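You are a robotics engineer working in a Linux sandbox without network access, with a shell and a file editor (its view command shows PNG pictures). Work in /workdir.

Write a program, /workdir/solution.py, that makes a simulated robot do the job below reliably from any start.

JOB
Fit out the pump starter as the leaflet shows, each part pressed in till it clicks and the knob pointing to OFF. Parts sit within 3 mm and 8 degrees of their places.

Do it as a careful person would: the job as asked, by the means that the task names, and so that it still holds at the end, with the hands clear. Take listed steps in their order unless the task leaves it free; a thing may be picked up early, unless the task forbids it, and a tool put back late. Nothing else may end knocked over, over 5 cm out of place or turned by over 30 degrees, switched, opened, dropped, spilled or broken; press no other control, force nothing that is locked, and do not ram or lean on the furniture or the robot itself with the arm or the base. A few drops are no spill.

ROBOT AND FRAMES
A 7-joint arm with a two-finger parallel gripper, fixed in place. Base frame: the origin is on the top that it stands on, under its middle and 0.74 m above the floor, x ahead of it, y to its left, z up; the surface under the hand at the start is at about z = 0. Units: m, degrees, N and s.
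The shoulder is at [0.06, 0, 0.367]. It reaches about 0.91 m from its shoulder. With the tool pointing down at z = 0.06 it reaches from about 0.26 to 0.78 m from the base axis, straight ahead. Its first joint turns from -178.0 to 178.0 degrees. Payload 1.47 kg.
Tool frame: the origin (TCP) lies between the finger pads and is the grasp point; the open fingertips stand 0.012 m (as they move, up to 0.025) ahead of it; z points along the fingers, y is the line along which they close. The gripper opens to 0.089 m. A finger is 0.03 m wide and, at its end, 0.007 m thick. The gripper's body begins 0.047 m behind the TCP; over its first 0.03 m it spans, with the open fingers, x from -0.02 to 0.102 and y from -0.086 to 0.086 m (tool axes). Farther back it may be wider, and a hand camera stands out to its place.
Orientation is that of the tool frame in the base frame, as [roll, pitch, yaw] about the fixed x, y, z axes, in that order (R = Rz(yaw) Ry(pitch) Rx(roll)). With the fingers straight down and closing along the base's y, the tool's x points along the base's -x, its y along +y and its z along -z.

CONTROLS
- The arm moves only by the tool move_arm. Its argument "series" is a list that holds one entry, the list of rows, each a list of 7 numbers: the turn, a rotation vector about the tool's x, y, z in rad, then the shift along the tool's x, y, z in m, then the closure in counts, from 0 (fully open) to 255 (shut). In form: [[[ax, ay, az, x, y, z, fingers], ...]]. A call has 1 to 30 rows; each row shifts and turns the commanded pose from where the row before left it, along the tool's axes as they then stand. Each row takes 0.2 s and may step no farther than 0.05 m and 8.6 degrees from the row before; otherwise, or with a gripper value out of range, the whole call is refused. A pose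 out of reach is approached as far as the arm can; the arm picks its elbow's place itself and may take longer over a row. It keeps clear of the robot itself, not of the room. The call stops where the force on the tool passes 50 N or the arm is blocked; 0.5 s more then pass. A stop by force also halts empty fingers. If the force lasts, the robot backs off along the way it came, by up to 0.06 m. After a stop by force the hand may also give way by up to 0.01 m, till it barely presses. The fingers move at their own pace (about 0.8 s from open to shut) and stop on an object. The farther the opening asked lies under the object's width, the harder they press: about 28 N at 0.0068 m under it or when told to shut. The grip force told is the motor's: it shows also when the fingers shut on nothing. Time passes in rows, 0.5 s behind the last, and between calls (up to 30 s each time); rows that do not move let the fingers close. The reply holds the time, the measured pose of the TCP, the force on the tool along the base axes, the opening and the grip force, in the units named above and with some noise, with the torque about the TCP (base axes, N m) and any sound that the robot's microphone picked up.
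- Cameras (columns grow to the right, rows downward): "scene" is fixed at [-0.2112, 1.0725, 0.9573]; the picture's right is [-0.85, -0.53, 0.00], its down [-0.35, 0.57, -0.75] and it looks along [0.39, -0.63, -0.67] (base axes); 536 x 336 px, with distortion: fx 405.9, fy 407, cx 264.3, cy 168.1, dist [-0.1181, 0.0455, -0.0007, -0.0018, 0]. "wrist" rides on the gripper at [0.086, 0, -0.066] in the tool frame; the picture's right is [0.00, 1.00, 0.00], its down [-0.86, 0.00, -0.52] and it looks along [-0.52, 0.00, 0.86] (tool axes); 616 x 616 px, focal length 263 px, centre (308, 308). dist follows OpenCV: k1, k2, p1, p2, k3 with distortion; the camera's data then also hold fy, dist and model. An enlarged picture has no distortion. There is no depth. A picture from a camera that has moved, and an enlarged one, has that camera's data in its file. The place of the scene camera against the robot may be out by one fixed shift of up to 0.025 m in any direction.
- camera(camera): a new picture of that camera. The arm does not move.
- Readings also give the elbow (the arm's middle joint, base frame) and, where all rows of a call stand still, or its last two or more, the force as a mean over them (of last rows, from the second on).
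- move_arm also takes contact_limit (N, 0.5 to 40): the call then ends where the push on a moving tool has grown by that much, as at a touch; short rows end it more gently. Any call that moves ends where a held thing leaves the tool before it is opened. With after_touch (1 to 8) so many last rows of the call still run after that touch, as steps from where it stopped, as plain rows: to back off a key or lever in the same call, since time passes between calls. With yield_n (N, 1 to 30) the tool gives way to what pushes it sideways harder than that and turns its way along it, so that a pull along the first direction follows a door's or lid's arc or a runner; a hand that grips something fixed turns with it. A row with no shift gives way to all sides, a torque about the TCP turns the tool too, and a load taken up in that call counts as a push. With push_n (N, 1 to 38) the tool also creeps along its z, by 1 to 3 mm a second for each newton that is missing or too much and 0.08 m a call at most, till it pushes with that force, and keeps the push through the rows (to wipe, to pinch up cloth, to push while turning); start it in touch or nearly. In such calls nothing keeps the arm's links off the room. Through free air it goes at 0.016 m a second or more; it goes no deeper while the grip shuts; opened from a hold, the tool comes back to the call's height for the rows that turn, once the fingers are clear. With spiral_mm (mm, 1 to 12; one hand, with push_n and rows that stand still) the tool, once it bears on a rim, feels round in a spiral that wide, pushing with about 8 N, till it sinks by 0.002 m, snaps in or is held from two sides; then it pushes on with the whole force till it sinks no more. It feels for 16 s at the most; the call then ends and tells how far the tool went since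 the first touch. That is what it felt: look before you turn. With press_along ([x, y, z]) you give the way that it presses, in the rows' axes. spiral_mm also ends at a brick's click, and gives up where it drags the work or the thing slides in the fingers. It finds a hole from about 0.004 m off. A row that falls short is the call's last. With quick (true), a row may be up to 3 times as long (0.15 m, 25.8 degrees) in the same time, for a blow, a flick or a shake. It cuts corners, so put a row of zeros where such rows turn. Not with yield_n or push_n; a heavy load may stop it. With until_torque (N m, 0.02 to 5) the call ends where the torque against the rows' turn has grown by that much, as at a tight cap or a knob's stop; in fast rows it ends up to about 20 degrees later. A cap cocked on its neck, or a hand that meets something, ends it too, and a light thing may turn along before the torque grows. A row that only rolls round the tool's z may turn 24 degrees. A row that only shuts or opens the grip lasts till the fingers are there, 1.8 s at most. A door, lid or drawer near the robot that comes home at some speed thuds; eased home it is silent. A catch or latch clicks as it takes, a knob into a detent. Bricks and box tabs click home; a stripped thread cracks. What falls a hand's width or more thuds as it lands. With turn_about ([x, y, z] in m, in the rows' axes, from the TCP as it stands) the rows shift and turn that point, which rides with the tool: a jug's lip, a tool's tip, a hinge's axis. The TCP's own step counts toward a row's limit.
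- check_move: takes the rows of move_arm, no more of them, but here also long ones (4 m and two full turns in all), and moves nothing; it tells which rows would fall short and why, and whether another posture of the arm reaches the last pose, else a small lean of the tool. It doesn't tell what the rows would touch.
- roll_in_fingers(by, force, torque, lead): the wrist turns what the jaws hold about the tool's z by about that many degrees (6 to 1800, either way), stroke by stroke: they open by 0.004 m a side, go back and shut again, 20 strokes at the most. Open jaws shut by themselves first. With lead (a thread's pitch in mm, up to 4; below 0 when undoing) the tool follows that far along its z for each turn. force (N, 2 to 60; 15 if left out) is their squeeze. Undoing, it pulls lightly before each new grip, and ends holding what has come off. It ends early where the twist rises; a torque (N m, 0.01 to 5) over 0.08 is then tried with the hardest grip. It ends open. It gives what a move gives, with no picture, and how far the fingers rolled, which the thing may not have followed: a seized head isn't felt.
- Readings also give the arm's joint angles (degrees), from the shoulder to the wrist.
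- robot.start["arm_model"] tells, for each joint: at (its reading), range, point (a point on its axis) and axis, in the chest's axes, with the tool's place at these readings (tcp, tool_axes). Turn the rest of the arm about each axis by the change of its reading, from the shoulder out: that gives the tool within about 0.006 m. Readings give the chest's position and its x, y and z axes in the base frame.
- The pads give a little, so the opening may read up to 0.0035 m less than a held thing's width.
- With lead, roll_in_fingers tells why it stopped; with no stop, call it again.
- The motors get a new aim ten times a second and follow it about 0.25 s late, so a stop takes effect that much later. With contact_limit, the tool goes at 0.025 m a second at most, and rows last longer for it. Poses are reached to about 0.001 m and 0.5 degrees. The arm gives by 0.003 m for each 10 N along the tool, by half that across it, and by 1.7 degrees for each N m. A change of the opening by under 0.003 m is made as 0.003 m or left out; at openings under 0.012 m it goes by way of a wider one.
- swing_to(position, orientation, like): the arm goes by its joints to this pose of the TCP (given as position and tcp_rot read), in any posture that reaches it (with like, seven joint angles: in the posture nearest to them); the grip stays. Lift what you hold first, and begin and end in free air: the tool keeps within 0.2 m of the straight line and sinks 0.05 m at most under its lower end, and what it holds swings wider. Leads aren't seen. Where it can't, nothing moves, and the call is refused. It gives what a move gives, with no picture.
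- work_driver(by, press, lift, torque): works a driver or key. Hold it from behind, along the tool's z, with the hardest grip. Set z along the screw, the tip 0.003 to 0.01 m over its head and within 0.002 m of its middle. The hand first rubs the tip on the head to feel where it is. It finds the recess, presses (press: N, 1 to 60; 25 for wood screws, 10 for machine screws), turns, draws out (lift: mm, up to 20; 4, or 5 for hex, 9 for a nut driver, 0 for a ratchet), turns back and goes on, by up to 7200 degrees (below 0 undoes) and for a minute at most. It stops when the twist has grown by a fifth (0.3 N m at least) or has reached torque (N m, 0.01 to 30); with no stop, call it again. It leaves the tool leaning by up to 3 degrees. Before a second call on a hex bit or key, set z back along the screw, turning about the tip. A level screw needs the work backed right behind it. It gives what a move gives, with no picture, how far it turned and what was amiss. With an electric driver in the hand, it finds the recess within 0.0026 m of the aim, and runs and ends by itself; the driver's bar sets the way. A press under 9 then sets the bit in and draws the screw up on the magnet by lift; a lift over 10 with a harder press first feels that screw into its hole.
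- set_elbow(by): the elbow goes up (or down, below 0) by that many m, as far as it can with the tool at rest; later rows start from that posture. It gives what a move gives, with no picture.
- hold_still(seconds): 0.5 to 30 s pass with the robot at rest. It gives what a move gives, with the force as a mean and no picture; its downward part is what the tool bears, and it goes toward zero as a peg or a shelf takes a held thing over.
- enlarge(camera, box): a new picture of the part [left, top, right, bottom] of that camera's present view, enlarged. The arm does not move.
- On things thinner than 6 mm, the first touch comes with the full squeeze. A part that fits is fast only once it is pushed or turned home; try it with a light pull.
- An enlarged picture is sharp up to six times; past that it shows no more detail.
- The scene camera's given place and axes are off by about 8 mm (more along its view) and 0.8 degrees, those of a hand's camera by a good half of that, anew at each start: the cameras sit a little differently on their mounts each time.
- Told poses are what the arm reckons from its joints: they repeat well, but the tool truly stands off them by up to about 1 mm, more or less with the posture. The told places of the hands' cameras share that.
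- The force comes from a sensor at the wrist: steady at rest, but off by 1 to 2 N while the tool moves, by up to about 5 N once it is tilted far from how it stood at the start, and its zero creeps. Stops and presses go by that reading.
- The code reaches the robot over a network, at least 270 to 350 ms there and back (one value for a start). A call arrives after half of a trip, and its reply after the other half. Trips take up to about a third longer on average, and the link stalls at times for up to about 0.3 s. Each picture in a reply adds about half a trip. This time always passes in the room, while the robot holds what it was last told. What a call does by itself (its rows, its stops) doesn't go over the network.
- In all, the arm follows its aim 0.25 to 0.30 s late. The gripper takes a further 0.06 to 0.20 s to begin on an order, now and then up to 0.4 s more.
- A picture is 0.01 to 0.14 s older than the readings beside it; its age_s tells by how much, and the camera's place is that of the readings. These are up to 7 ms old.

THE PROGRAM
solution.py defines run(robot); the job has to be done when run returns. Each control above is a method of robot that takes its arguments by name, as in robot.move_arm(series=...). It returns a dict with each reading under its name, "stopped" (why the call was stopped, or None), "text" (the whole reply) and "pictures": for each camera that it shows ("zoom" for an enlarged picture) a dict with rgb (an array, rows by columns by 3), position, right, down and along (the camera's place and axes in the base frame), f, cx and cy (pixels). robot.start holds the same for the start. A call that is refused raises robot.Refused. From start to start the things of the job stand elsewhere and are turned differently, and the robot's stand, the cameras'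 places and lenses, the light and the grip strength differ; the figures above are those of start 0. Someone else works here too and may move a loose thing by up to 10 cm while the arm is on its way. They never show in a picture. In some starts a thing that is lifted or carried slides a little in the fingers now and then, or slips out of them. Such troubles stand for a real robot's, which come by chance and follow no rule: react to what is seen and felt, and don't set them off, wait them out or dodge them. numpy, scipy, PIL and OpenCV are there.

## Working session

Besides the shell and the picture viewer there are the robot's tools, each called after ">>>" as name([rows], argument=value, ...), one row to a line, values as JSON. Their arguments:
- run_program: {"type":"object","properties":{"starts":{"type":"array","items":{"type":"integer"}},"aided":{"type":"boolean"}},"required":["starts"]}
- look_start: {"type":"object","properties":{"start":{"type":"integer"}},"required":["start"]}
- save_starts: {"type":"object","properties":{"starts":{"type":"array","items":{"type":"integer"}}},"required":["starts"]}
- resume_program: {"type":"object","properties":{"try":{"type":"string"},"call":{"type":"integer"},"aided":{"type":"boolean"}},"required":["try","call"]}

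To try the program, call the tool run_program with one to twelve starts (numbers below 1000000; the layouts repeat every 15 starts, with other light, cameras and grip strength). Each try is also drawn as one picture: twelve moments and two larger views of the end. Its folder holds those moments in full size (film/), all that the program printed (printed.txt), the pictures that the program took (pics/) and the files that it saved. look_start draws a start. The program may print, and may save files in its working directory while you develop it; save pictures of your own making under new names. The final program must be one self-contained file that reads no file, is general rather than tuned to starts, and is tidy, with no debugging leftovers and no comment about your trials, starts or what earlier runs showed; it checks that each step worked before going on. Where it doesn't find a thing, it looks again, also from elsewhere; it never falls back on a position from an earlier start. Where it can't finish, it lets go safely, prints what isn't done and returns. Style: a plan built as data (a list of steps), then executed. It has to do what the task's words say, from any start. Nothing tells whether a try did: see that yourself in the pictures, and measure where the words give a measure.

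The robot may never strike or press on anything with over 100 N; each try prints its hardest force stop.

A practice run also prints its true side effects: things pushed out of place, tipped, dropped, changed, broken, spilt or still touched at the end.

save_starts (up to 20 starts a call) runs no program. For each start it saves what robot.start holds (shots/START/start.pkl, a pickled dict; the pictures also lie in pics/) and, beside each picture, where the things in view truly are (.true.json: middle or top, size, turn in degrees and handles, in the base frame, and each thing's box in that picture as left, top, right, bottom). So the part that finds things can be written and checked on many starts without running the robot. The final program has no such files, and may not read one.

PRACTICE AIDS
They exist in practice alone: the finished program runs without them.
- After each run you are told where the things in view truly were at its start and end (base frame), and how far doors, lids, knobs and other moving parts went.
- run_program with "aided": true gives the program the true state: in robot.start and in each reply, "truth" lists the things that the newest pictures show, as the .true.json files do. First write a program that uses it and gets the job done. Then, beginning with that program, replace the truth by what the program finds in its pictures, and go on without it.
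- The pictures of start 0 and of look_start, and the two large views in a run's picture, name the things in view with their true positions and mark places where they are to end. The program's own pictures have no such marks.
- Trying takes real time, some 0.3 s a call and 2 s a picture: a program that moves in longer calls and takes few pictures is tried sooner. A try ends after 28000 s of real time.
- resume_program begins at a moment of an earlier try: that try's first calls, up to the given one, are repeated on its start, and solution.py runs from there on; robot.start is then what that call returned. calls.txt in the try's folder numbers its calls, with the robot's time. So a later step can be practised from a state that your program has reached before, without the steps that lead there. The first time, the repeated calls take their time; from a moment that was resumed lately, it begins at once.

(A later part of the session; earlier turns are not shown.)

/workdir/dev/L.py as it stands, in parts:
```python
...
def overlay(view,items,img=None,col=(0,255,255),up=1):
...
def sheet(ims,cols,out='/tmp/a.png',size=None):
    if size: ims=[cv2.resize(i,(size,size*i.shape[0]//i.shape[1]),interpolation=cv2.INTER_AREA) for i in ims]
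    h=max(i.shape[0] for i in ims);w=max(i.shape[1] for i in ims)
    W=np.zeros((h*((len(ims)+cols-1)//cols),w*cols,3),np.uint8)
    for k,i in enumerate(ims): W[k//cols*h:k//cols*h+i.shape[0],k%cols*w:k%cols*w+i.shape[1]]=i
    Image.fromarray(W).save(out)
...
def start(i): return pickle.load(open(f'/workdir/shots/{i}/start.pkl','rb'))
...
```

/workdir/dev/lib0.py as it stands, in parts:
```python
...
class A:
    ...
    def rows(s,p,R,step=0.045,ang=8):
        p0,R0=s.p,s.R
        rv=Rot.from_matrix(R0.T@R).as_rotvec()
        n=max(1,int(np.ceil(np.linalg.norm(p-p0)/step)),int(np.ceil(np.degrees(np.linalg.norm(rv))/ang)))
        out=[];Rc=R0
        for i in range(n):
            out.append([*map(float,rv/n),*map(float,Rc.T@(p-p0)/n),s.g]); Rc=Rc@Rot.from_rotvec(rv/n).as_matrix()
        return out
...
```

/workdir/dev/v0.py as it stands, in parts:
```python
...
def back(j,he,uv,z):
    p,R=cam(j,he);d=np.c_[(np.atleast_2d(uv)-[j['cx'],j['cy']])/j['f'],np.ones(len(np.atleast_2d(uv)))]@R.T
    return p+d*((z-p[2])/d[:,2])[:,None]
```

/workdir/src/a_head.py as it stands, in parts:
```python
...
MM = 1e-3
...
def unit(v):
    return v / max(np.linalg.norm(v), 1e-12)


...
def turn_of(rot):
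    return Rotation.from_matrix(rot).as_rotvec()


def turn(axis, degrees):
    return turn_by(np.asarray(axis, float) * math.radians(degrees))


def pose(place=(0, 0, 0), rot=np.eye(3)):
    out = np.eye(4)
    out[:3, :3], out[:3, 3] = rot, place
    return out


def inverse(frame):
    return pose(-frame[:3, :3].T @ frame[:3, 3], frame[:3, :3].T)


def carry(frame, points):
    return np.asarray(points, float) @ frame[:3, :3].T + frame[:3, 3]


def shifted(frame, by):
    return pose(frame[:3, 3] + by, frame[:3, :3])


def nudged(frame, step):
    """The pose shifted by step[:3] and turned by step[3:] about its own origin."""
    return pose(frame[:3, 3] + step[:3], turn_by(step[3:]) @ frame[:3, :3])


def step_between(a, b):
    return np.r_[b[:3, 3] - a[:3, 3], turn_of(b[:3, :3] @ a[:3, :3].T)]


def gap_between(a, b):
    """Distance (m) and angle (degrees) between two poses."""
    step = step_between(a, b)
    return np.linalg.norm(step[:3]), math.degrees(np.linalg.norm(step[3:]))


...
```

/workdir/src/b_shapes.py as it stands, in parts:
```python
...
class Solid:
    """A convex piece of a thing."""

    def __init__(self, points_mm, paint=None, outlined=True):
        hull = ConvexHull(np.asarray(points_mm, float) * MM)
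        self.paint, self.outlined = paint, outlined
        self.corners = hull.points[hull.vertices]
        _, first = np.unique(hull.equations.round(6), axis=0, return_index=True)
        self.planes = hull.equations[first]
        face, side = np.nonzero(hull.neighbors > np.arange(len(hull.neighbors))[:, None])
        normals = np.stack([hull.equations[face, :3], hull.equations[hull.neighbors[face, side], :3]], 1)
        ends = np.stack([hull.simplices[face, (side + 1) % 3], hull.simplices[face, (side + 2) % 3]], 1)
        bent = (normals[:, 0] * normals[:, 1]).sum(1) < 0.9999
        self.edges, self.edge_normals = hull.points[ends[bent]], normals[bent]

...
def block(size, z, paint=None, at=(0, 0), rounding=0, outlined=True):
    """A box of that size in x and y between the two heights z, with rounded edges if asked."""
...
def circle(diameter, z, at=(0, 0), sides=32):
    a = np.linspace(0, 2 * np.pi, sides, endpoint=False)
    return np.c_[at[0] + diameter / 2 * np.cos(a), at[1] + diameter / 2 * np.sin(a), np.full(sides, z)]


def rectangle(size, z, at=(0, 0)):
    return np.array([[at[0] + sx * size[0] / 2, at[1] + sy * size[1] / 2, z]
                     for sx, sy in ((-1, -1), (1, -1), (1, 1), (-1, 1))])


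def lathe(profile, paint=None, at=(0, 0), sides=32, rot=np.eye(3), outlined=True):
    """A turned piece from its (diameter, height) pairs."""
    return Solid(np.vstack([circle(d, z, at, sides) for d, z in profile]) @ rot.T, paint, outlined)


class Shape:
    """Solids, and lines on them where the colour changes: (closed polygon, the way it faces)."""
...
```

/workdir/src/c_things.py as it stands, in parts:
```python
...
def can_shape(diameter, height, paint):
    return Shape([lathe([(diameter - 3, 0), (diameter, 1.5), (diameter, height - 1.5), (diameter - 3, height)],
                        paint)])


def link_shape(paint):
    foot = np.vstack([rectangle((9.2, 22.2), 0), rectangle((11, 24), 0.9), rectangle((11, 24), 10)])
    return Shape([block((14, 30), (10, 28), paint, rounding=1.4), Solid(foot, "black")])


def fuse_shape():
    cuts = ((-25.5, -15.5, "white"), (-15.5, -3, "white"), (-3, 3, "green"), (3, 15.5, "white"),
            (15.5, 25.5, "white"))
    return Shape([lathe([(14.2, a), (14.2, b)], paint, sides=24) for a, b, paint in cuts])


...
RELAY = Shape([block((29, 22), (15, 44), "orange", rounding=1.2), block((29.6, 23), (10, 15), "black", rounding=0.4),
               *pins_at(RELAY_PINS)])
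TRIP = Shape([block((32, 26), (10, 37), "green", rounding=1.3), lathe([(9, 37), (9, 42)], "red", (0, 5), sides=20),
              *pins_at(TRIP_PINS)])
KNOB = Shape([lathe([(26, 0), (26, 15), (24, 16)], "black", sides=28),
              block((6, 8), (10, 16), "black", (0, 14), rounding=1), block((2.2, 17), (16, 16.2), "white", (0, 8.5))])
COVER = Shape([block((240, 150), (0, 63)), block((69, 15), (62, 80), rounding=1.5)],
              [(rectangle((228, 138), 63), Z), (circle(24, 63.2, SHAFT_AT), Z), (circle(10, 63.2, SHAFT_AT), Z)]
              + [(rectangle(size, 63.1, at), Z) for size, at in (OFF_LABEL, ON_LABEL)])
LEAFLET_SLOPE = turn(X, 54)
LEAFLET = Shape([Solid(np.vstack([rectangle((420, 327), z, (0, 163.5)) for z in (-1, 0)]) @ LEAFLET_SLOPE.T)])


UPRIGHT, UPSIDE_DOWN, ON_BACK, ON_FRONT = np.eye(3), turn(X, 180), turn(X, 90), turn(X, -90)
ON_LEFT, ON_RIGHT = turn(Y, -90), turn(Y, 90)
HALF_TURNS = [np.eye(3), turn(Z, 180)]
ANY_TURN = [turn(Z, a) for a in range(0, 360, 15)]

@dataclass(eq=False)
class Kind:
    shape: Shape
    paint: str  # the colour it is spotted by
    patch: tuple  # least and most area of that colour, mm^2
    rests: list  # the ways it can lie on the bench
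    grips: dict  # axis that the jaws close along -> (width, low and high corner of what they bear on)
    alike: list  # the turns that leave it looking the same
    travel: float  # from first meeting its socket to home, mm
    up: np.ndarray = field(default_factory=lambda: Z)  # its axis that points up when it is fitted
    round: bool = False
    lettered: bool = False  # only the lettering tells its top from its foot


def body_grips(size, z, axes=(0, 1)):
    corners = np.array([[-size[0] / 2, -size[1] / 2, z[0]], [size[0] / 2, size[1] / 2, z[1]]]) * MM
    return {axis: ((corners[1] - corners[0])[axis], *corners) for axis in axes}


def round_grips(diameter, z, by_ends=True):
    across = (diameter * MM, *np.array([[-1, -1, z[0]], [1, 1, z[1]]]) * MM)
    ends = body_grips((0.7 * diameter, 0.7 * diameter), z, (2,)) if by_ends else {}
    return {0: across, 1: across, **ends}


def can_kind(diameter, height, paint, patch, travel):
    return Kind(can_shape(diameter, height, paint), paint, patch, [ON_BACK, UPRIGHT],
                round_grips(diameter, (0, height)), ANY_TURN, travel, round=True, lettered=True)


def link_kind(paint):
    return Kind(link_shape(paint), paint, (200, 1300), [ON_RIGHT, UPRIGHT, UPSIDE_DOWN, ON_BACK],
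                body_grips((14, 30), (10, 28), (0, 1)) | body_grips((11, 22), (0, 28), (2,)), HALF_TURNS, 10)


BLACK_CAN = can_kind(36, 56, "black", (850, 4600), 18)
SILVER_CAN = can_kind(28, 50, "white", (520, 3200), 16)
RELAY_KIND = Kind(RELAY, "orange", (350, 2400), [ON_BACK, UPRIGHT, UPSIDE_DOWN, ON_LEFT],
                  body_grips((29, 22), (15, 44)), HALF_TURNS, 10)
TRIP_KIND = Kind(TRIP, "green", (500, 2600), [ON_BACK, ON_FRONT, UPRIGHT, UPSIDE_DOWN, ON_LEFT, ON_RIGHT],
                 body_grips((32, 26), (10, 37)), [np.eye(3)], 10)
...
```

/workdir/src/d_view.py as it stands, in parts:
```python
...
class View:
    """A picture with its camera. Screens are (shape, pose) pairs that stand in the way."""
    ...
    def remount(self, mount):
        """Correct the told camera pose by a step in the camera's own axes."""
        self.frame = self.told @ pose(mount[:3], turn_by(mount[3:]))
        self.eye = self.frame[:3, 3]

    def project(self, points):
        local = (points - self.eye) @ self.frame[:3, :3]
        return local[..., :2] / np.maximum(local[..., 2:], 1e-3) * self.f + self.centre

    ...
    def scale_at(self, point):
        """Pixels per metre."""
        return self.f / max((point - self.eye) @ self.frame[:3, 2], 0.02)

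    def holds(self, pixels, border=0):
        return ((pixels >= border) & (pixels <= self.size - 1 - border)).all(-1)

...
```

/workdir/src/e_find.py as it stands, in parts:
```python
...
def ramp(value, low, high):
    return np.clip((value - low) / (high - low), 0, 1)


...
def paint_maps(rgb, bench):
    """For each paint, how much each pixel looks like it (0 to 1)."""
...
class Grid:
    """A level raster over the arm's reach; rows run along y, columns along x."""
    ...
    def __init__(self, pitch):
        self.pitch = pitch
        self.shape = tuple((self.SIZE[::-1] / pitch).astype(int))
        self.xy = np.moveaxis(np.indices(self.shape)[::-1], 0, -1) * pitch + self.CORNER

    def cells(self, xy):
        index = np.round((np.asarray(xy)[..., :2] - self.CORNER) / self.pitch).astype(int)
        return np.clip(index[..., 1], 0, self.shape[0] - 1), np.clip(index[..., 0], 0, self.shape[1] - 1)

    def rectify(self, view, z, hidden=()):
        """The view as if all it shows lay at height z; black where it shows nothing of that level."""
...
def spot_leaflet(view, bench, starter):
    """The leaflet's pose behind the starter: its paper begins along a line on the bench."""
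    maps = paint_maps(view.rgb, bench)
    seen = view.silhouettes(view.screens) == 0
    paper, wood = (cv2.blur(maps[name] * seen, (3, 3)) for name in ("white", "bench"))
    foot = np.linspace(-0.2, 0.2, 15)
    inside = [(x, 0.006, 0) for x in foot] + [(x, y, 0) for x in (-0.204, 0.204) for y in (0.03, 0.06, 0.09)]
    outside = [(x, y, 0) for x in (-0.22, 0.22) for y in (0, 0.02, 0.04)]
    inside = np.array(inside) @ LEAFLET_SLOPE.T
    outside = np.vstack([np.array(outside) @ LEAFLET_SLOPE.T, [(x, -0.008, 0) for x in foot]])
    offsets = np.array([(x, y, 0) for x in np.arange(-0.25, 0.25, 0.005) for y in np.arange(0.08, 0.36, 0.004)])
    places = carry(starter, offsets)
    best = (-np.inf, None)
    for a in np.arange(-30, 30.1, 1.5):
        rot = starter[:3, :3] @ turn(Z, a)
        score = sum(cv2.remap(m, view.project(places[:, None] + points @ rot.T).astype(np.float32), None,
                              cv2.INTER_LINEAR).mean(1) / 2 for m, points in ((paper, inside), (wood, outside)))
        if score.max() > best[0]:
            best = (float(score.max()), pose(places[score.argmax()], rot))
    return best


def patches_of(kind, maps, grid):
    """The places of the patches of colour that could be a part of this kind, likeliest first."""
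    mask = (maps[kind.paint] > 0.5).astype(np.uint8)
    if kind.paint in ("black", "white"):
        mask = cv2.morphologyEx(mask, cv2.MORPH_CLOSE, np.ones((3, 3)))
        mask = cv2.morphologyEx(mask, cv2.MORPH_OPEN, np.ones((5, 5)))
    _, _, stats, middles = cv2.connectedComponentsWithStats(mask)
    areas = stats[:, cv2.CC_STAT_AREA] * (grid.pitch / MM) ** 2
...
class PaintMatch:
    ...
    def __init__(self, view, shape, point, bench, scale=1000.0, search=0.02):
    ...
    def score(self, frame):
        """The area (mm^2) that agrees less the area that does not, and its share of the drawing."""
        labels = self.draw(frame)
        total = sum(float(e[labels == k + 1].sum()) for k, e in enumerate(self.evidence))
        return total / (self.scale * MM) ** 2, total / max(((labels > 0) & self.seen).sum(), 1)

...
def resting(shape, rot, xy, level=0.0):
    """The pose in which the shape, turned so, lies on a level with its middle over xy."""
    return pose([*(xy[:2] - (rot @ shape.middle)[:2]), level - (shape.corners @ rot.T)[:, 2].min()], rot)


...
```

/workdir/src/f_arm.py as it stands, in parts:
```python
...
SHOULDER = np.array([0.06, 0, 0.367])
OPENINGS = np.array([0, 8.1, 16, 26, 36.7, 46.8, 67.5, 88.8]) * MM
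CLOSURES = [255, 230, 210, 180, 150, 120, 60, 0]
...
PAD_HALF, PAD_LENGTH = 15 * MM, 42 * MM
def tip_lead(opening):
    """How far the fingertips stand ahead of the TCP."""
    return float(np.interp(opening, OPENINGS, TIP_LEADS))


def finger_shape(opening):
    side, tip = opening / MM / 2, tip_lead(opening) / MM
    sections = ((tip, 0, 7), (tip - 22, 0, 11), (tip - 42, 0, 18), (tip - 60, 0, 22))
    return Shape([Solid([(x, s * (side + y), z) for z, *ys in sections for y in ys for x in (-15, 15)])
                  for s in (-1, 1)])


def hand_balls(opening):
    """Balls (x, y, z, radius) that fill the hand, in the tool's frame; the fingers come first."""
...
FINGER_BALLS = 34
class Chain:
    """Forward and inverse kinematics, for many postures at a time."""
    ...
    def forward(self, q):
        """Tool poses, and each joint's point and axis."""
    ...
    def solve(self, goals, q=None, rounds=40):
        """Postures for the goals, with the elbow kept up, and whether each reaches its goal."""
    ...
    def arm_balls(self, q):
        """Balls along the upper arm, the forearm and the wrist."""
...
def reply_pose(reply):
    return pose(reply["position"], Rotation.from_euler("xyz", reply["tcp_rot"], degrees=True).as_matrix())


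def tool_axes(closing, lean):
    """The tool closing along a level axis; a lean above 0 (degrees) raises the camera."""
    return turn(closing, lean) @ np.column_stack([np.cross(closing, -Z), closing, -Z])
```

View /tmp/a.png

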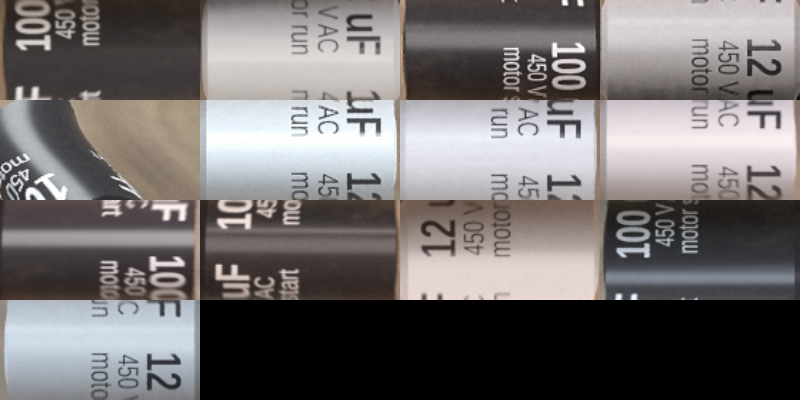

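```bash
cd /workdir && python3 - <<'E'
import re
def sub(f,a,b):
    s=open(f).read(); assert s.count(a)==1,(f,a,s.count(a)); open(f,'w').write(s.replace(a,b))
sub('src/b_shapes.py','''    def __init__(self, points_mm, paint=None, outlined=True):
        hull = ConvexHull(np.asarray(points_mm, float) * MM)
        self.paint, self.outlined = paint, outlined
''','''    def __init__(self, points_mm, paint=None, outlined=True, turned=False):
        hull = ConvexHull(np.asarray(points_mm, float) * MM)
        self.paint, self.outlined, self.turned = paint, outlined, turned
''')
sub('src/b_shapes.py','''def lathe(profile, paint=None, at=(0, 0), sides=32, rot=np.eye(3), outlined=True):
    """A turned piece from its (diameter, height) pairs."""
    return Solid(np.vstack([circle(d, z, at, sides) for d, z in profile]) @ rot.T, paint, outlined)
''','''def lathe(profile, paint=None, at=(0, 0), sides=32):
    """A turned piece from its (diameter, height) pairs."""
    return Solid(np.vstack([circle(d, z, at, sides) for d, z in profile]), paint, turned=True)
''')
sub('src/c_things.py','''LEAFLET_SLOPE = turn(X, 54)
LEAFLET = Shape([Solid(np.vstack([rectangle((420, 327), z, (0, 163.5)) for z in (-1, 0)]) @ LEAFLET_SLOPE.T)])
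''','''LEAFLET, LEAFLET_SLOPE = Shape([block((424, 330), (-10, 0), at=(0, 163))]), turn(X, 54)
WALL, WALL_BEHIND_LEAFLET = Shape([block((3000, 400), (-500, 2000), at=(0, 200))]), 0.19
STAND = Shape([block((280, 380), (65, 100), at=(0, 60)), lathe([(150, 100), (150, 440)], at=(60, 0)),
               lathe([(150, 0), (150, 65)], at=(0, 0)), lathe([(80, 100), (80, 1400)], at=(-110, 210))])
''')
sub('src/e_find.py','''            best = (float(score.max()), pose(places[score.argmax()], rot))
    return best


def patches_of''','''            best = (float(score.max()), pose(places[score.argmax()], rot))
    return best


def backdrop(leaflet):
    """The leaflet and the wall behind it, which need not be quite square to it."""
    return [(LEAFLET, leaflet @ pose(rot=LEAFLET_SLOPE))] + [
        (WALL, leaflet @ pose([0, WALL_BEHIND_LEAFLET, 0], turn(Z, a))) for a in (-6, 6)]


def patches_of''')
sub('src/f_arm.py','''    return Shape([Solid([(x, s * (side + y), z) for z, *ys in sections for y in ys for x in (-15, 15)])
                  for s in (-1, 1)])
''','''    return Shape([Solid([(x, s * (side + y), z) for z, *ys in sections for y in ys for x in (-15, 15)])
                  for s in (-1, 1)] + [block((44, 2 * side + 90), (-70, tip - 56))])
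''')
sub('src/f_arm.py','''def tool_axes(closing, lean):
    """The tool closing along a level axis; a lean above 0 (degrees) raises the camera."""
    return turn(closing, lean) @ np.column_stack([np.cross(closing, -Z), closing, -Z])
''','''def tool_axes(closing, lean, up=Z):
    """The tool closing along a level axis; a lean above 0 (degrees) raises the camera."""
    return turn(closing, lean) @ np.column_stack([np.cross(closing, -up), closing, -up])
''')
E
cd dev && cat > t7.py <<'E'
from L import *
ims=[]
for s in (0,3,4,7,9,12):
    v=View(start(s)['pictures']['scene'])
    ims.append(overlay(v,[(STAND,np.eye(4))]))
sheet(ims,3)
E
python3 t7.py
```

```text
(no output)
```

View /tmp/a.png

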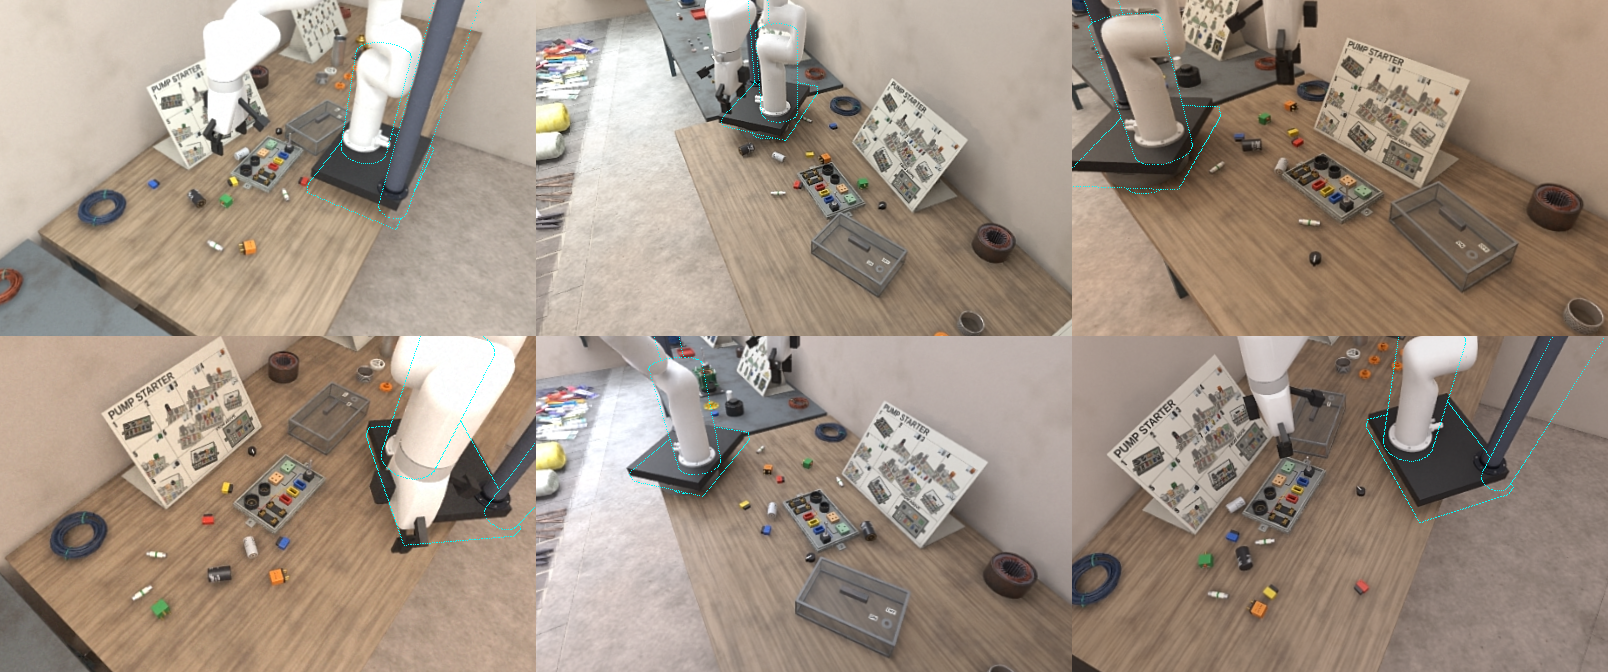

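```bash
cd /workdir && cat > src/g_room.py <<'E'
# ---------------------------------------------------------------------------------------------
# Keeping clear of things
# ---------------------------------------------------------------------------------------------

class Setback(Exception):
    """Something did not go as planned; the step may be tried again."""


class Chart:
    """Which cells of the bench were last seen bare, and which held something unknown."""
    CLUTTER_HEIGHT = 0.05

    def __init__(self):
        self.grid = Grid(4 * MM)
        self.bare, self.taken = np.zeros(self.grid.shape, bool), np.zeros(self.grid.shape, bool)
        self.to_clutter = np.ones(self.grid.shape)

    def update(self, view, bench, things):
        rgb = self.grid.rectify(view, 0, things)
        seen = ndimage.binary_erosion(rgb.any(2), iterations=2)
        bare = paint_maps(rgb, bench)["bench"] > 0.25
        steep = np.linalg.norm(self.grid.xy - view.eye[:2], axis=2) < 0.7 * view.eye[2]
        taken = seen & ndimage.binary_opening(~bare, np.ones((2, 2))) & (steep | ~self.bare)
        self.bare, self.taken = (self.bare | seen & bare) & ~taken, (self.taken & ~(seen & bare)) | taken
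        self.measure()

    def explain(self, shape, frame):
        """What was charted round a thing that is now known is that thing."""
        middle = carry(frame, shape.middle)
        self.taken &= np.linalg.norm(self.grid.xy - middle[:2], axis=2) > 1.6 * shape.radius
        self.measure()

    def measure(self):
        if self.taken.any():
            self.to_clutter = ndimage.distance_transform_edt(~self.taken) * self.grid.pitch


class Room:
    """The bench, its clutter, and a box or a cylinder round each solid of the known things."""
    SIGHT = 0.16

    def __init__(self, things, chart):
        self.things, self.chart = things, chart

    def clearance(self, balls):
        """How far each ball (x, y, z, radius) keeps from everything."""
        centres = balls[..., :3].reshape(-1, 3)
        over = np.maximum(centres[:, 2] - Chart.CLUTTER_HEIGHT, 0)
        gap = np.minimum(centres[:, 2], np.hypot(self.chart.to_clutter[self.chart.grid.cells(centres)], over))
        for shape, frame in self.things:
            local = carry(inverse(frame), centres)
            near = np.flatnonzero(((local > shape.low - self.SIGHT) & (local < shape.high + self.SIGHT)).all(1))
            for solid in shape.solids if len(near) else ():
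                low, high = solid.corners.min(0), solid.corners.max(0)
                out = np.abs(local[near] - (low + high) / 2) - (high - low) / 2
                rounding = (high - low)[0] / 2 * solid.turned
                side = np.hypot(*np.maximum(out[:, :2] + rounding, 0).T) - rounding
                gap[near] = np.minimum(gap[near], np.hypot(np.maximum(side, 0), np.maximum(out[:, 2], 0)))
        return gap.reshape(balls.shape[:-1]) - balls[..., 3]


def placed(balls, tools):
    """Balls that ride with the tool, at each of these poses."""
    centres = balls[:, :3] @ tools[:, :3, :3].transpose(0, 2, 1) + tools[:, None, :3, 3]
    return np.concatenate([centres, np.broadcast_to(balls[:, 3:], (*centres.shape[:2], 1))], 2)


def load_balls(shape, hold):
    """Balls on the box round a held thing, in the tool's frame."""
    pitch = max(shape.radius / 4.5, 0.012)
    marks = [np.linspace(a, b, int((b - a) / pitch) + 2) for a, b in zip(shape.low + pitch / 4, shape.high - pitch / 4)]
    points = np.array([p for p in itertools.product(*marks) if any(v in (m[0], m[-1]) for v, m in zip(p, marks))])
    return np.c_[carry(hold, points), np.full(len(points), pitch / 3)]


@dataclass
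class Reach:
    """A way of bringing the tool down to a pose, from a hover above it."""
    tool: np.ndarray
    hover: np.ndarray
    posture: np.ndarray
    opening: float
    cost: float


class Navigator:
    """Finds postures, approaches and routes in a room."""

    def __init__(self, chain, room):
        self.chain, self.room = chain, room

    def strain(self, q):
        """A cost for postures near a joint's end or with the wrist or the elbow nearly straight."""
        spare = np.degrees(np.minimum(q - self.chain.low, self.chain.high - q))
        return (ramp(spare, 25, 0) ** 2).sum(1) + ramp(np.degrees(np.abs(q[:, 5])), 25, 5)

    def reaches(self, tools, opening, rise, slack=2 * MM, load=None, slants=(0, 0.5, 1)):
        """For each tool pose its best Reach, or None. The fingers may come within slack of things."""
        tools = np.array(tools)
        best = [None] * len(tools)
        hand = hand_balls(opening)
        least = np.where(np.arange(len(hand)) < FINGER_BALLS, slack, 6 * MM)
        q, reached = self.chain.solve(tools)
        reached &= (self.room.clearance(placed(hand, tools)) > least).all(1)
        for slant in slants:
            todo = [k for k in np.flatnonzero(reached) if best[k] is None]
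            if not todo:
                break
            ways = (1 - slant) * Z - slant * tools[todo, :3, 2]
            stages = np.repeat(tools[todo][None], 5, 0)
            stages[..., :3, 3] += np.multiply.outer([0, 0.15, 0.4, 0.7, 1], ways * rise / ways[:, 2:].clip(0.6))
            q_hover, ok = self.chain.solve(stages[-1], q[todo], 16)
            spare = self.room.clearance(placed(hand, stages.reshape(-1, 4, 4))).reshape(5, len(todo), -1) - least
            if load is not None:
                ok &= self.room.clearance(placed(load, stages[3:].reshape(-1, 4, 4))).reshape(2, len(todo), -1).min(
                    (0, 2)) > 2 * MM
            arm = np.minimum(*[self.room.clearance(self.chain.arm_balls(p)).min(1) for p in (q[todo], q_hover)])
            ok &= (spare.min((0, 2)) > 0) & (arm > 0.01) & (np.abs(q_hover - q[todo]).max(1) < 0.7)
            cost = (0.5 * slant + (self.strain(q[todo]) + self.strain(q_hover)) / 2 + ramp(arm, 0.04, 0.01)
                    + ramp(spare[1:, :, :FINGER_BALLS].min((0, 2)), 4 * MM, 0) * 0.5
                    + ramp(spare[..., FINGER_BALLS:].min((0, 2)), 0.015, 0))
            for n in np.flatnonzero(ok):
                best[todo[n]] = Reach(tools[todo[n]], stages[-1, n], q_hover[n], opening, cost[n])
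        return best

    def clearance(self, q, balls):
        """The least gap of the hand, its load and the arm, for each posture."""
        hand = self.room.clearance(placed(balls, self.chain.forward(q)[0])).min(1)
        return np.minimum(hand, self.room.clearance(self.chain.arm_balls(q)).min(1))

    def detours(self, q):
        """Lists of postures that lead from this one up into free air, the shortest first."""
        tool = self.chain.forward(q[None])[0][0]
        inward = -unit((tool[:3, 3] - SHOULDER) * [1, 1, 0]) * (np.hypot(*(tool[:3, 3] - SHOULDER)[:2]) - 0.42)
        goals = [shifted(tool, z * Z + share * inward) for z, share in ((0.04, 0), (0.09, 0.15), (0.17, 0.4))]
        lifted = [p for p, ok in zip(*self.chain.solve(goals, q, 24)) if ok]
        tucked = np.r_[q[0] + q[2], np.radians([-10, 0, 110, 0, 80]), q[6]].clip(self.chain.low, self.chain.high)
        return [lifted[:k] for k in range(len(lifted) + 1)] + [[*lifted, tucked]]

    def route(self, start, goal, balls, margin=0.016):
        """Postures that lead to the goal, with each leg between them free."""
        ends = self.clearance(np.array([start, goal]), balls)
        legs = {}

        def spare(a, b):
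            key = a.tobytes() + b.tobytes()
            if key not in legs:
                q = np.linspace(a, b, int(np.abs(b - a).max() / 0.03) + 2)
                tools = self.chain.forward(np.vstack([start, goal, q]))[0][:, :3, 3]
                needs = [gap - 2 * MM + 0.1 * np.linalg.norm(tools[2:] - at, axis=1) for gap, at in zip(ends, tools)]
                legs[key] = (self.clearance(q, balls) - np.minimum(np.minimum(*needs), margin)).min()
            return legs[key]

        if spare(start, goal) > 0:
            return [goal]
        routes = [[start, *out, *back[::-1], goal] for out in self.detours(start) for back in self.detours(goal)]
        routes.sort(key=lambda r: np.abs(np.diff(r, axis=0)).max(1).sum() + 0.1 * len(r))
        for allowed in (0, -0.6 * margin):
            for route in routes:
                if all(spare(a, b) > allowed for a, b in zip(route, route[1:])):
                    return route[1:]
        raise Setback("there is no free way for the arm")

    def viewpoints(self, camera, target, distance, balls):
        """Free tool poses from which the hand camera sees the target: (pose, posture, cost)."""
        sight = turn(Y, -10) @ Z
        leans = (-35, -15, 10, 30, 50, 65)
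        rots = np.array([tool_axes(turn(Z, a) @ Y, lean) for a in range(0, 360, 20) for lean in leans])
        tools = np.array([pose(target - rot @ (distance * sight + camera[:3, 3]), rot) for rot in rots])
        q, ok = self.chain.solve(tools)
        ok &= self.clearance(q, balls) > 0.035
        cost = self.strain(q) + np.abs(np.resize(leans, len(q)) - 10) / 25
        return [(tools[k], q[k], cost[k]) for k in np.flatnonzero(ok)]


# ---------------------------------------------------------------------------------------------
# Choosing grips and moves
# ---------------------------------------------------------------------------------------------

@dataclass
class Move:
    """Take a part at one pose and leave it at another; hold is its pose in the tool's frame."""
    source: np.ndarray
    target: np.ndarray
    hold: np.ndarray
    width: float
    pick: Reach
    place: Reach
    cost: float
    to_seat: bool = False


def best_hold(kind, axis, rot, floors):
    """Where the pads bear best on a part when the tool is turned by rot in the part's frame.

    floors are (direction, height) pairs that the fingertips must stay above. Gives the part's
    pose in the tool's frame and the share of the part's face that is covered.
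    """
    width, low, high = kind.grips[axis]
    tip, middle = tip_lead(width), (low + high) / 2
    face = np.array(list(itertools.product(*[[0] if k == axis else np.linspace(-0.45, 0.45, 9) * (high - low)[k]
                                             for k in range(3)]))) @ rot
    places = np.array([(x, 0, z) for x in np.arange(-16, 17) * MM for z in np.arange(-10, 44, 0.5) * MM])
    x, z = (places[:, None, k] + face[:, k] for k in (0, 2))
    cover = ramp(np.minimum(PAD_HALF - np.abs(x), np.minimum(tip - z, z - tip + PAD_LENGTH)), 0, 4 * MM).mean(1)
    ok = places[:, 2] + ((kind.shape.corners - middle) @ rot)[:, 2].min() > -0.036
    for up, height in floors:
        for side in (-PAD_HALF, PAD_HALF):
            ok &= (middle + ([side, 0, tip] - places) @ rot.T) @ up >= height
    k = np.where(ok, cover - 12 * np.abs(places[:, 0]) - 3 * np.abs(places[:, 2] - tip + 0.015), -np.inf).argmax()
    return pose(places[k] - rot.T @ middle, rot.T), cover[k] * ok[k]


def nearest_axis(v):
    k = np.abs(v).argmax()
    return np.eye(3)[k] * np.sign(v[k])


def bench_floor(kind, up):
    return up, (kind.shape.corners @ up).min() + 3 * MM


def level_closings(kind, up):
    return [(axis, sign * np.eye(3)[axis]) for axis in kind.grips if abs(up[axis]) < 0.5 for sign in (1, -1)]


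class Planner:
    """Chooses the next move for a part, in a room that holds everything else."""
    GAP, SEAT_GAP, RISE = 0.014, 0.008, 0.05

    def __init__(self, navigator, posture, part, seat):
        self.navigator, self.posture, self.kind, self.frame, self.seat = navigator, posture, part.kind, part.frame, seat
        self.up = nearest_axis(part.frame[2, :3])

    def next_move(self):
        upright = self.up @ self.kind.up > 0.5
        move = self.seat_move() if upright else self.bench_move(tipping=True)
        move = move or self.bench_move(tipping=False)
        if not move:
            raise Setback("there is no way to take it")
        return move

    def picks(self, sources, holds, width):
        tools = [source @ inverse(hold) for source, hold in zip(sources, holds)]
        load = load_balls(self.kind.shape, holds[0])
        found = self.navigator.reaches(tools, width + self.GAP, self.RISE, load=load)
        if not any(found):
            found = self.navigator.reaches(tools, width + self.SEAT_GAP, self.RISE, 1 * MM, load)
        return found

    def seat_move(self):
        kind, moves = self.kind, []
        sources = [f for f in (self.frame @ pose(rot=a) for a in kind.alike) if f[2, :3] @ kind.up > 0.9]
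        for leans in ((0,), (-12, 12), (-25, 25)):
            for (axis, closing), lean in itertools.product(level_closings(kind, kind.up), leans):
                width = kind.grips[axis][0]
                hold, cover = best_hold(kind, axis, tool_axes(closing, lean, kind.up), [(kind.up, kind.tips * MM)])
                place = self.navigator.reaches([self.seat @ inverse(hold)], width + self.SEAT_GAP,
                                               kind.travel * MM + 0.025, 0.2 * MM, slants=(0,))[0]
                if not place or cover < 0.12:
                    continue
                for source, pick in zip(sources, self.picks(sources, [hold] * len(sources), width)):
                    if pick:
                        cost = pick.cost + place.cost + kind.dislike(axis, closing) + self.travel(pick, place)
                        moves.append(Move(source, self.seat, hold, width, pick, place, cost, True))
            best = min(moves, key=lambda m: m.cost, default=None)
            if best and (best.cost < 2.5 or leans[0]):
                return best
        return best

    def travel(self, pick, place):
        return 0.12 * np.abs(pick.posture - self.posture).max() + 0.2 * np.abs(place.posture - pick.posture).max()

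    def bench_grips(self, tipping):
        """Ways of taking the part that stand it up, or else leave it lying as it does."""
        kind, grips = self.kind, []
        for axis, closing in level_closings(kind, self.up):
            for tip in (-90, 90) if tipping else (0,):
                new_up = nearest_axis(turn(closing, -tip) @ self.up)
                if tipping and (new_up - self.up) @ kind.up < 0.5:
                    continue
                for lean in range(-45, 71, 5 if tipping else 15):
                    if -45 <= lean + tip <= 70:
                        hold, cover = best_hold(kind, axis, tool_axes(closing, lean, self.up),
                                                [bench_floor(kind, self.up), bench_floor(kind, new_up)])
                        pick = cover > 0.12 and self.picks([self.frame], [hold], kind.grips[axis][0])[0]
                        if pick:
                            cost = pick.cost + 0.5 * (1 - cover) + (0 if tipping else abs(lean) / 60)
                            grips.append((cost, hold, kind.grips[axis][0], turn(closing, tip), pick))
        return sorted(grips, key=lambda g: g[0])

    def free_spots(self):
        """Bare places on the bench where the hand can come straight down, the handiest first."""
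        room, shape = self.navigator.room, self.kind.shape
        grid, here = room.chart.grid, carry(self.frame, shape.middle)[:2]
        bare = room.chart.bare | (np.linalg.norm(grid.xy - here, axis=2) < 2.2 * shape.radius)
        edge = ndimage.distance_transform_edt(bare)[::4, ::4] * grid.pitch
        out = np.linalg.norm(grid.xy[::4, ::4] - SHOULDER[:2], axis=2)
        spots = grid.xy[::4, ::4][(edge > shape.radius + 0.01) & (out > 0.26) & (out < 0.6)]
        column = np.array([[0, 0, 0.1, 0], [0, 0, 0.2, 0]]) + np.pad(spots, ((0, 0), (0, 2)))[:, None]
        low = Room(room.things, room.chart).clearance(column).min(1)
        spots, low = spots[low > 0.085], low[low > 0.085]
        free = ndimage.distance_transform_edt(bare)[grid.cells(spots)] * grid.pitch
        cost = (2 * np.linalg.norm(spots - here, axis=1) + np.linalg.norm(spots - self.seat[:2, 3], axis=1)
                + ramp(free, shape.radius + 0.04, shape.radius) + ramp(low, 0.1, 0.085))
        chosen = []
        for k in np.argsort(cost):
            if len(chosen) < 12 and all(np.linalg.norm(spots[k] - s) > 0.06 for s, _ in chosen):
                chosen.append((spots[k], cost[k]))
        return chosen

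    def bench_move(self, tipping):
        shape, moves = self.kind.shape, []
        spots = self.free_spots()
        if not tipping:
            spots = [s for s in spots if np.linalg.norm(s[0] - carry(self.frame, shape.middle)[:2]) > 0.05]
        for cost, hold, width, tip, pick in self.bench_grips(tipping)[:8] if spots else ():
            if moves and cost > min(m.cost for m in moves) - 0.5:
                break
            up = nearest_axis(tip.T @ self.up)
            level = np.column_stack([np.roll(up, 1), np.cross(up, np.roll(up, 1)), up]).T
            options = [(resting(shape, turn(Z, a) @ level, spot), extra)
                       for spot, extra in spots for a in range(0, 360, 30)]
            places = self.navigator.reaches([target @ inverse(hold) for target, _ in options], width + self.GAP,
                                            self.RISE, load=load_balls(shape, hold), slants=(0,))
            moves += [Move(self.frame, target, hold, width, pick, place,
                           cost + extra + place.cost + self.travel(pick, place))
                      for (target, extra), place in zip(options, places) if place]
        return min(moves, key=lambda m: m.cost, default=None)


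E
cat > src/h_hand.py <<'E'
# ---------------------------------------------------------------------------------------------
# The robot
# ---------------------------------------------------------------------------------------------

class Hand:
    """The robot's controls in terms of poses, with its latest readings."""

    def __init__(self, robot):
        self.robot, self.chain = robot, Chain(robot.start)
        self.closure, self.mount, self.clicks = 0, np.zeros(6), 0
        self.note(robot.start)
        self.lens = View(robot.start["pictures"]["wrist"])
        self.camera = inverse(self.tool) @ self.lens.told

    def note(self, reply):
        self.tool, self.posture = reply_pose(reply), np.radians(reply["joint angles"])
        self.opening, self.force = reply["gripper_width"], np.array(reply["force"])
        self.stopped = reply["stopped"]
        self.clicks += "click" in reply["text"].lower()

    def call(self, control, **arguments):
        reply = getattr(self.robot, control)(**arguments)
        self.note(reply)
        return reply

    def run_rows(self, rows, **options):
        """Whether the rows ran to their end."""
        for k in range(0, len(rows), 30):
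            self.call("move_arm", series=[[[*map(float, row), self.closure] for row in rows[k:k + 30]]], **options)
            if self.stopped:
                return False
        return True

    def glide(self, goal, pace=0.015, **options):
        """Go straight to a pose in rows of that length; whether nothing stopped the tool."""
        far, angle = gap_between(self.tool, goal)
        count, step = int(max(far / pace, angle / 5)) + 1, step_between(self.tool, goal)
        poses = [nudged(self.tool, step * k / count) for k in range(count + 1)]
        steps = [inverse(a) @ b for a, b in zip(poses, poses[1:])]
        return self.run_rows([[*turn_of(s[:3, :3]), *s[:3, 3]] for s in steps], **options)

    def settle(self, goal, within=0.25 * MM):
        """Take out what is left of the way to a pose."""
        for _ in range(3):
            far, angle = gap_between(self.tool, goal)
            if far < within and angle < 0.15 or not self.glide(goal, 0.004):
                return

    def swing(self, posture):
        """Go by the joints to a posture, in legs short enough to keep to the planned path."""
        count = int(np.abs(posture - self.posture).max() / math.radians(50)) + 1
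        legs = np.linspace(self.posture, posture, count + 1)[1:]
        for q, tool in zip(legs, self.chain.forward(legs)[0]):
            try:
                self.call("swing_to", position=tool[:3, 3].tolist(), like=np.degrees(q).tolist(),
                          orientation=Rotation.from_matrix(tool[:3, :3]).as_euler("xyz", degrees=True).tolist())
            except self.robot.Refused:
                self.glide(tool, 0.03)
            if self.stopped or gap_between(self.tool, tool)[0] > 0.02:
                raise Setback(f"the arm stopped on its way ({self.stopped})")

    def set_fingers(self, opening):
        self.closure = int(round(np.interp(opening, OPENINGS, CLOSURES)))
        self.run_rows([np.zeros(6)])

    def look(self, point=None, half_width=0.0, screens=()):
        """The hand camera's view, enlarged round a point if one is given."""
        if point is None:
            picture = self.call("camera", camera="wrist")["pictures"]["wrist"]
        else:
            self.lens.told = self.tool @ self.camera
            self.lens.remount(self.mount)
            half = int(np.clip(half_width * self.lens.scale_at(point), 52, self.lens.size.min() / 2))
            u, v = np.clip(self.lens.project(point), half, self.lens.size - half).astype(int).tolist()
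            picture = self.call("enlarge", camera="wrist", box=[u - half, v - half, u + half, v + half])["pictures"]["zoom"]
        return View(picture, self.mount, [(finger_shape(self.opening), self.tool), *screens])


E
python3 - <<'E'
def sub(f,a,b):
    s=open(f).read(); assert s.count(a)==1,(f,a,s.count(a)); open(f,'w').write(s.replace(a,b))
f='/workdir/src/c_things.py'
s=open(f).read()
a=s.index('@dataclass(eq=False)\nclass Kind'); b=s.index('@dataclass(eq=False)\nclass Part')
s=s[:a]+'''@dataclass(eq=False)
class Kind:
    shape: Shape
    paint: str  # the colour it is spotted by
    patch: tuple  # least and most area of that colour, mm^2
    rests: list  # the ways it can lie on the bench
    grips: dict  # axis that the jaws close along -> (width, low and high corner of what they bear on)
    alike: list  # the turns that leave it looking the same
    travel: float  # from first meeting its socket to home, mm
    tips: float  # how far above its origin the fingertips stay when it goes in, mm
    closing: np.ndarray = None  # the way that the jaws best close when it goes in
    up: np.ndarray = field(default_factory=lambda: Z)  # its axis that points up when it is fitted
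    round: bool = False
    lettered: bool = False  # only the lettering tells its top from its foot

    def dislike(self, closing):
        return 0 if self.closing is None else 1 - abs(self.closing @ closing)


def body_grips(size, z, axes=(0, 1)):
    corners = np.array([[-size[0] / 2, -size[1] / 2, z[0]], [size[0] / 2, size[1] / 2, z[1]]]) * MM
    return {axis: ((corners[1] - corners[0])[axis], *corners) for axis in axes}


def round_grips(diameter, z):
    across = (diameter * MM, *np.array([[-1, -1, z[0]], [1, 1, z[1]]]) * MM)
    return {0: across, 1: across, **body_grips((0.7 * diameter, 0.7 * diameter), z, (2,))}


def can_kind(diameter, height, paint, patch, travel):
    return Kind(can_shape(diameter, height, paint), paint, patch, [ON_BACK, UPRIGHT],
                round_grips(diameter, (0, height)), ANY_TURN, travel, travel + 7, round=True, lettered=True)


def link_kind(paint):
    return Kind(link_shape(paint), paint, (200, 1300), [ON_RIGHT, UPRIGHT, UPSIDE_DOWN, ON_BACK],
                body_grips((14, 30), (10, 28), (0, 1)) | body_grips((11, 22), (0, 28), (2,)), HALF_TURNS, 10, 14, X)


BLACK_CAN = can_kind(36, 56, "black", (850, 4600), 18)
SILVER_CAN = can_kind(28, 50, "white", (520, 3200), 16)
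RELAY_KIND = Kind(RELAY, "orange", (350, 2400), [ON_BACK, UPRIGHT, UPSIDE_DOWN, ON_LEFT],
                  body_grips((29, 22), (15, 44)), HALF_TURNS, 10, 19, Y)
TRIP_KIND = Kind(TRIP, "green", (500, 2600), [ON_BACK, ON_FRONT, UPRIGHT, UPSIDE_DOWN, ON_LEFT, ON_RIGHT],
                 body_grips((32, 26), (10, 37)), [np.eye(3)], 10, 16, Y)
FUSE_KIND = Kind(fuse_shape(), "green", (20, 260), [ON_BACK], round_grips(14.2, (-25.5, 25.5)),
                 [np.eye(3), turn(Y, 180)], 8, -4.2, X, up=Y, round=True)
KNOB_KIND = Kind(KNOB, "black", (380, 1400), [UPRIGHT, UPSIDE_DOWN, ON_BACK, ON_LEFT, ON_RIGHT],
                 {0: round_grips(26, (0, 16))[0], **body_grips((18, 18), (0, 16), (2,))}, [np.eye(3)], 8, 3.5)
COVER_KIND = Kind(COVER, "grey", (0, 0), [UPRIGHT], body_grips((69, 15), (63, 80), (1,)), [np.eye(3)], 75, 66)


'''+s[b:]
open(f,'w').write(s)
sub('/workdir/src/g_room.py','kind.dislike(axis, closing)','kind.dislike(closing)')
E
grep -n "sound\|click" -r runs/*/calls.txt | head -3; head -c 1500 runs/005_start10/calls.txt
```

```text
1 1.6 s swing_to
2 2.0 s enlarge
3 2.6 s enlarge
4 3.2 s enlarge
5 5.2 s swing_to
6 5.6 s enlarge
7 6.2 s enlarge
8 6.7 s enlarge
9 13.8 s swing_to
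10 14.1 s enlarge
11 16.5 s swing_to
12 16.9 s enlarge
13 21.7 s swing_to
14 22.1 s enlarge
15 24.5 s swing_to
16 24.9 s enlarge
17 27.7 s swing_to
18 28.0 s enlarge
19 31.4 s swing_to
20 31.8 s enlarge
21 32.3 s enlarge
22 32.9 s enlarge
23 39.5 s swing_to
24 39.9 s enlarge
25 40.4 s enlarge
26 41.0 s enlarge
27 46.2 s swing_to
28 46.5 s enlarge
29 50.2 s swing_to
30 50.5 s enlarge
31 53.7 s swing_to
32 56.8 s swing_to
33 57.9 s move_arm
34 58.3 s enlarge
35 58.9 s camera
36 60.9 s move_arm
37 61.3 s enlarge
38 61.9 s camera
39 63.6 s move_arm
40 64.0 s enlarge
41 64.5 s camera
42 67.7 s swing_to
43 69.6 s move_arm
44 69.9 s enlarge
45 70.5 s camera
46 72.3 s move_arm
47 72.7 s enlarge
48 73.2 s camera
49 74.9 s move_arm
50 75.2 s enlarge
51 75.8 s camera
52 77.9 s swing_to
53 79.9 s move_arm
54 81.2 s move_arm
55 83.0 s move_arm
56 84.5 s hold_still
57 85.5 s move_arm
58 87.0 s move_arm
59 88.2 s move_arm
60 90.0 s move_arm
61 91.3 s hold_still
62 92.5 s move_arm
63 94.0 s move_arm
64 95.1 s move_arm
65 97.7 s move_arm
66 99.0 s hold_still
67 100.3 s move_arm
68 101.6 s move_arm
69 102.7 s move_arm
70 105.0 s move_arm
71 106.4 s hold_still
72 107.4 s move_arm
73 108.7 s move_arm
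74 109.8 s move_arm
75 112.0 s move_arm
76 113.4 s hold_still
77 114.5 s move_arm
78 115.8 s move_arm
79 116.9 s move_arm
80 119.1 s move_arm
81 120.5 s
```

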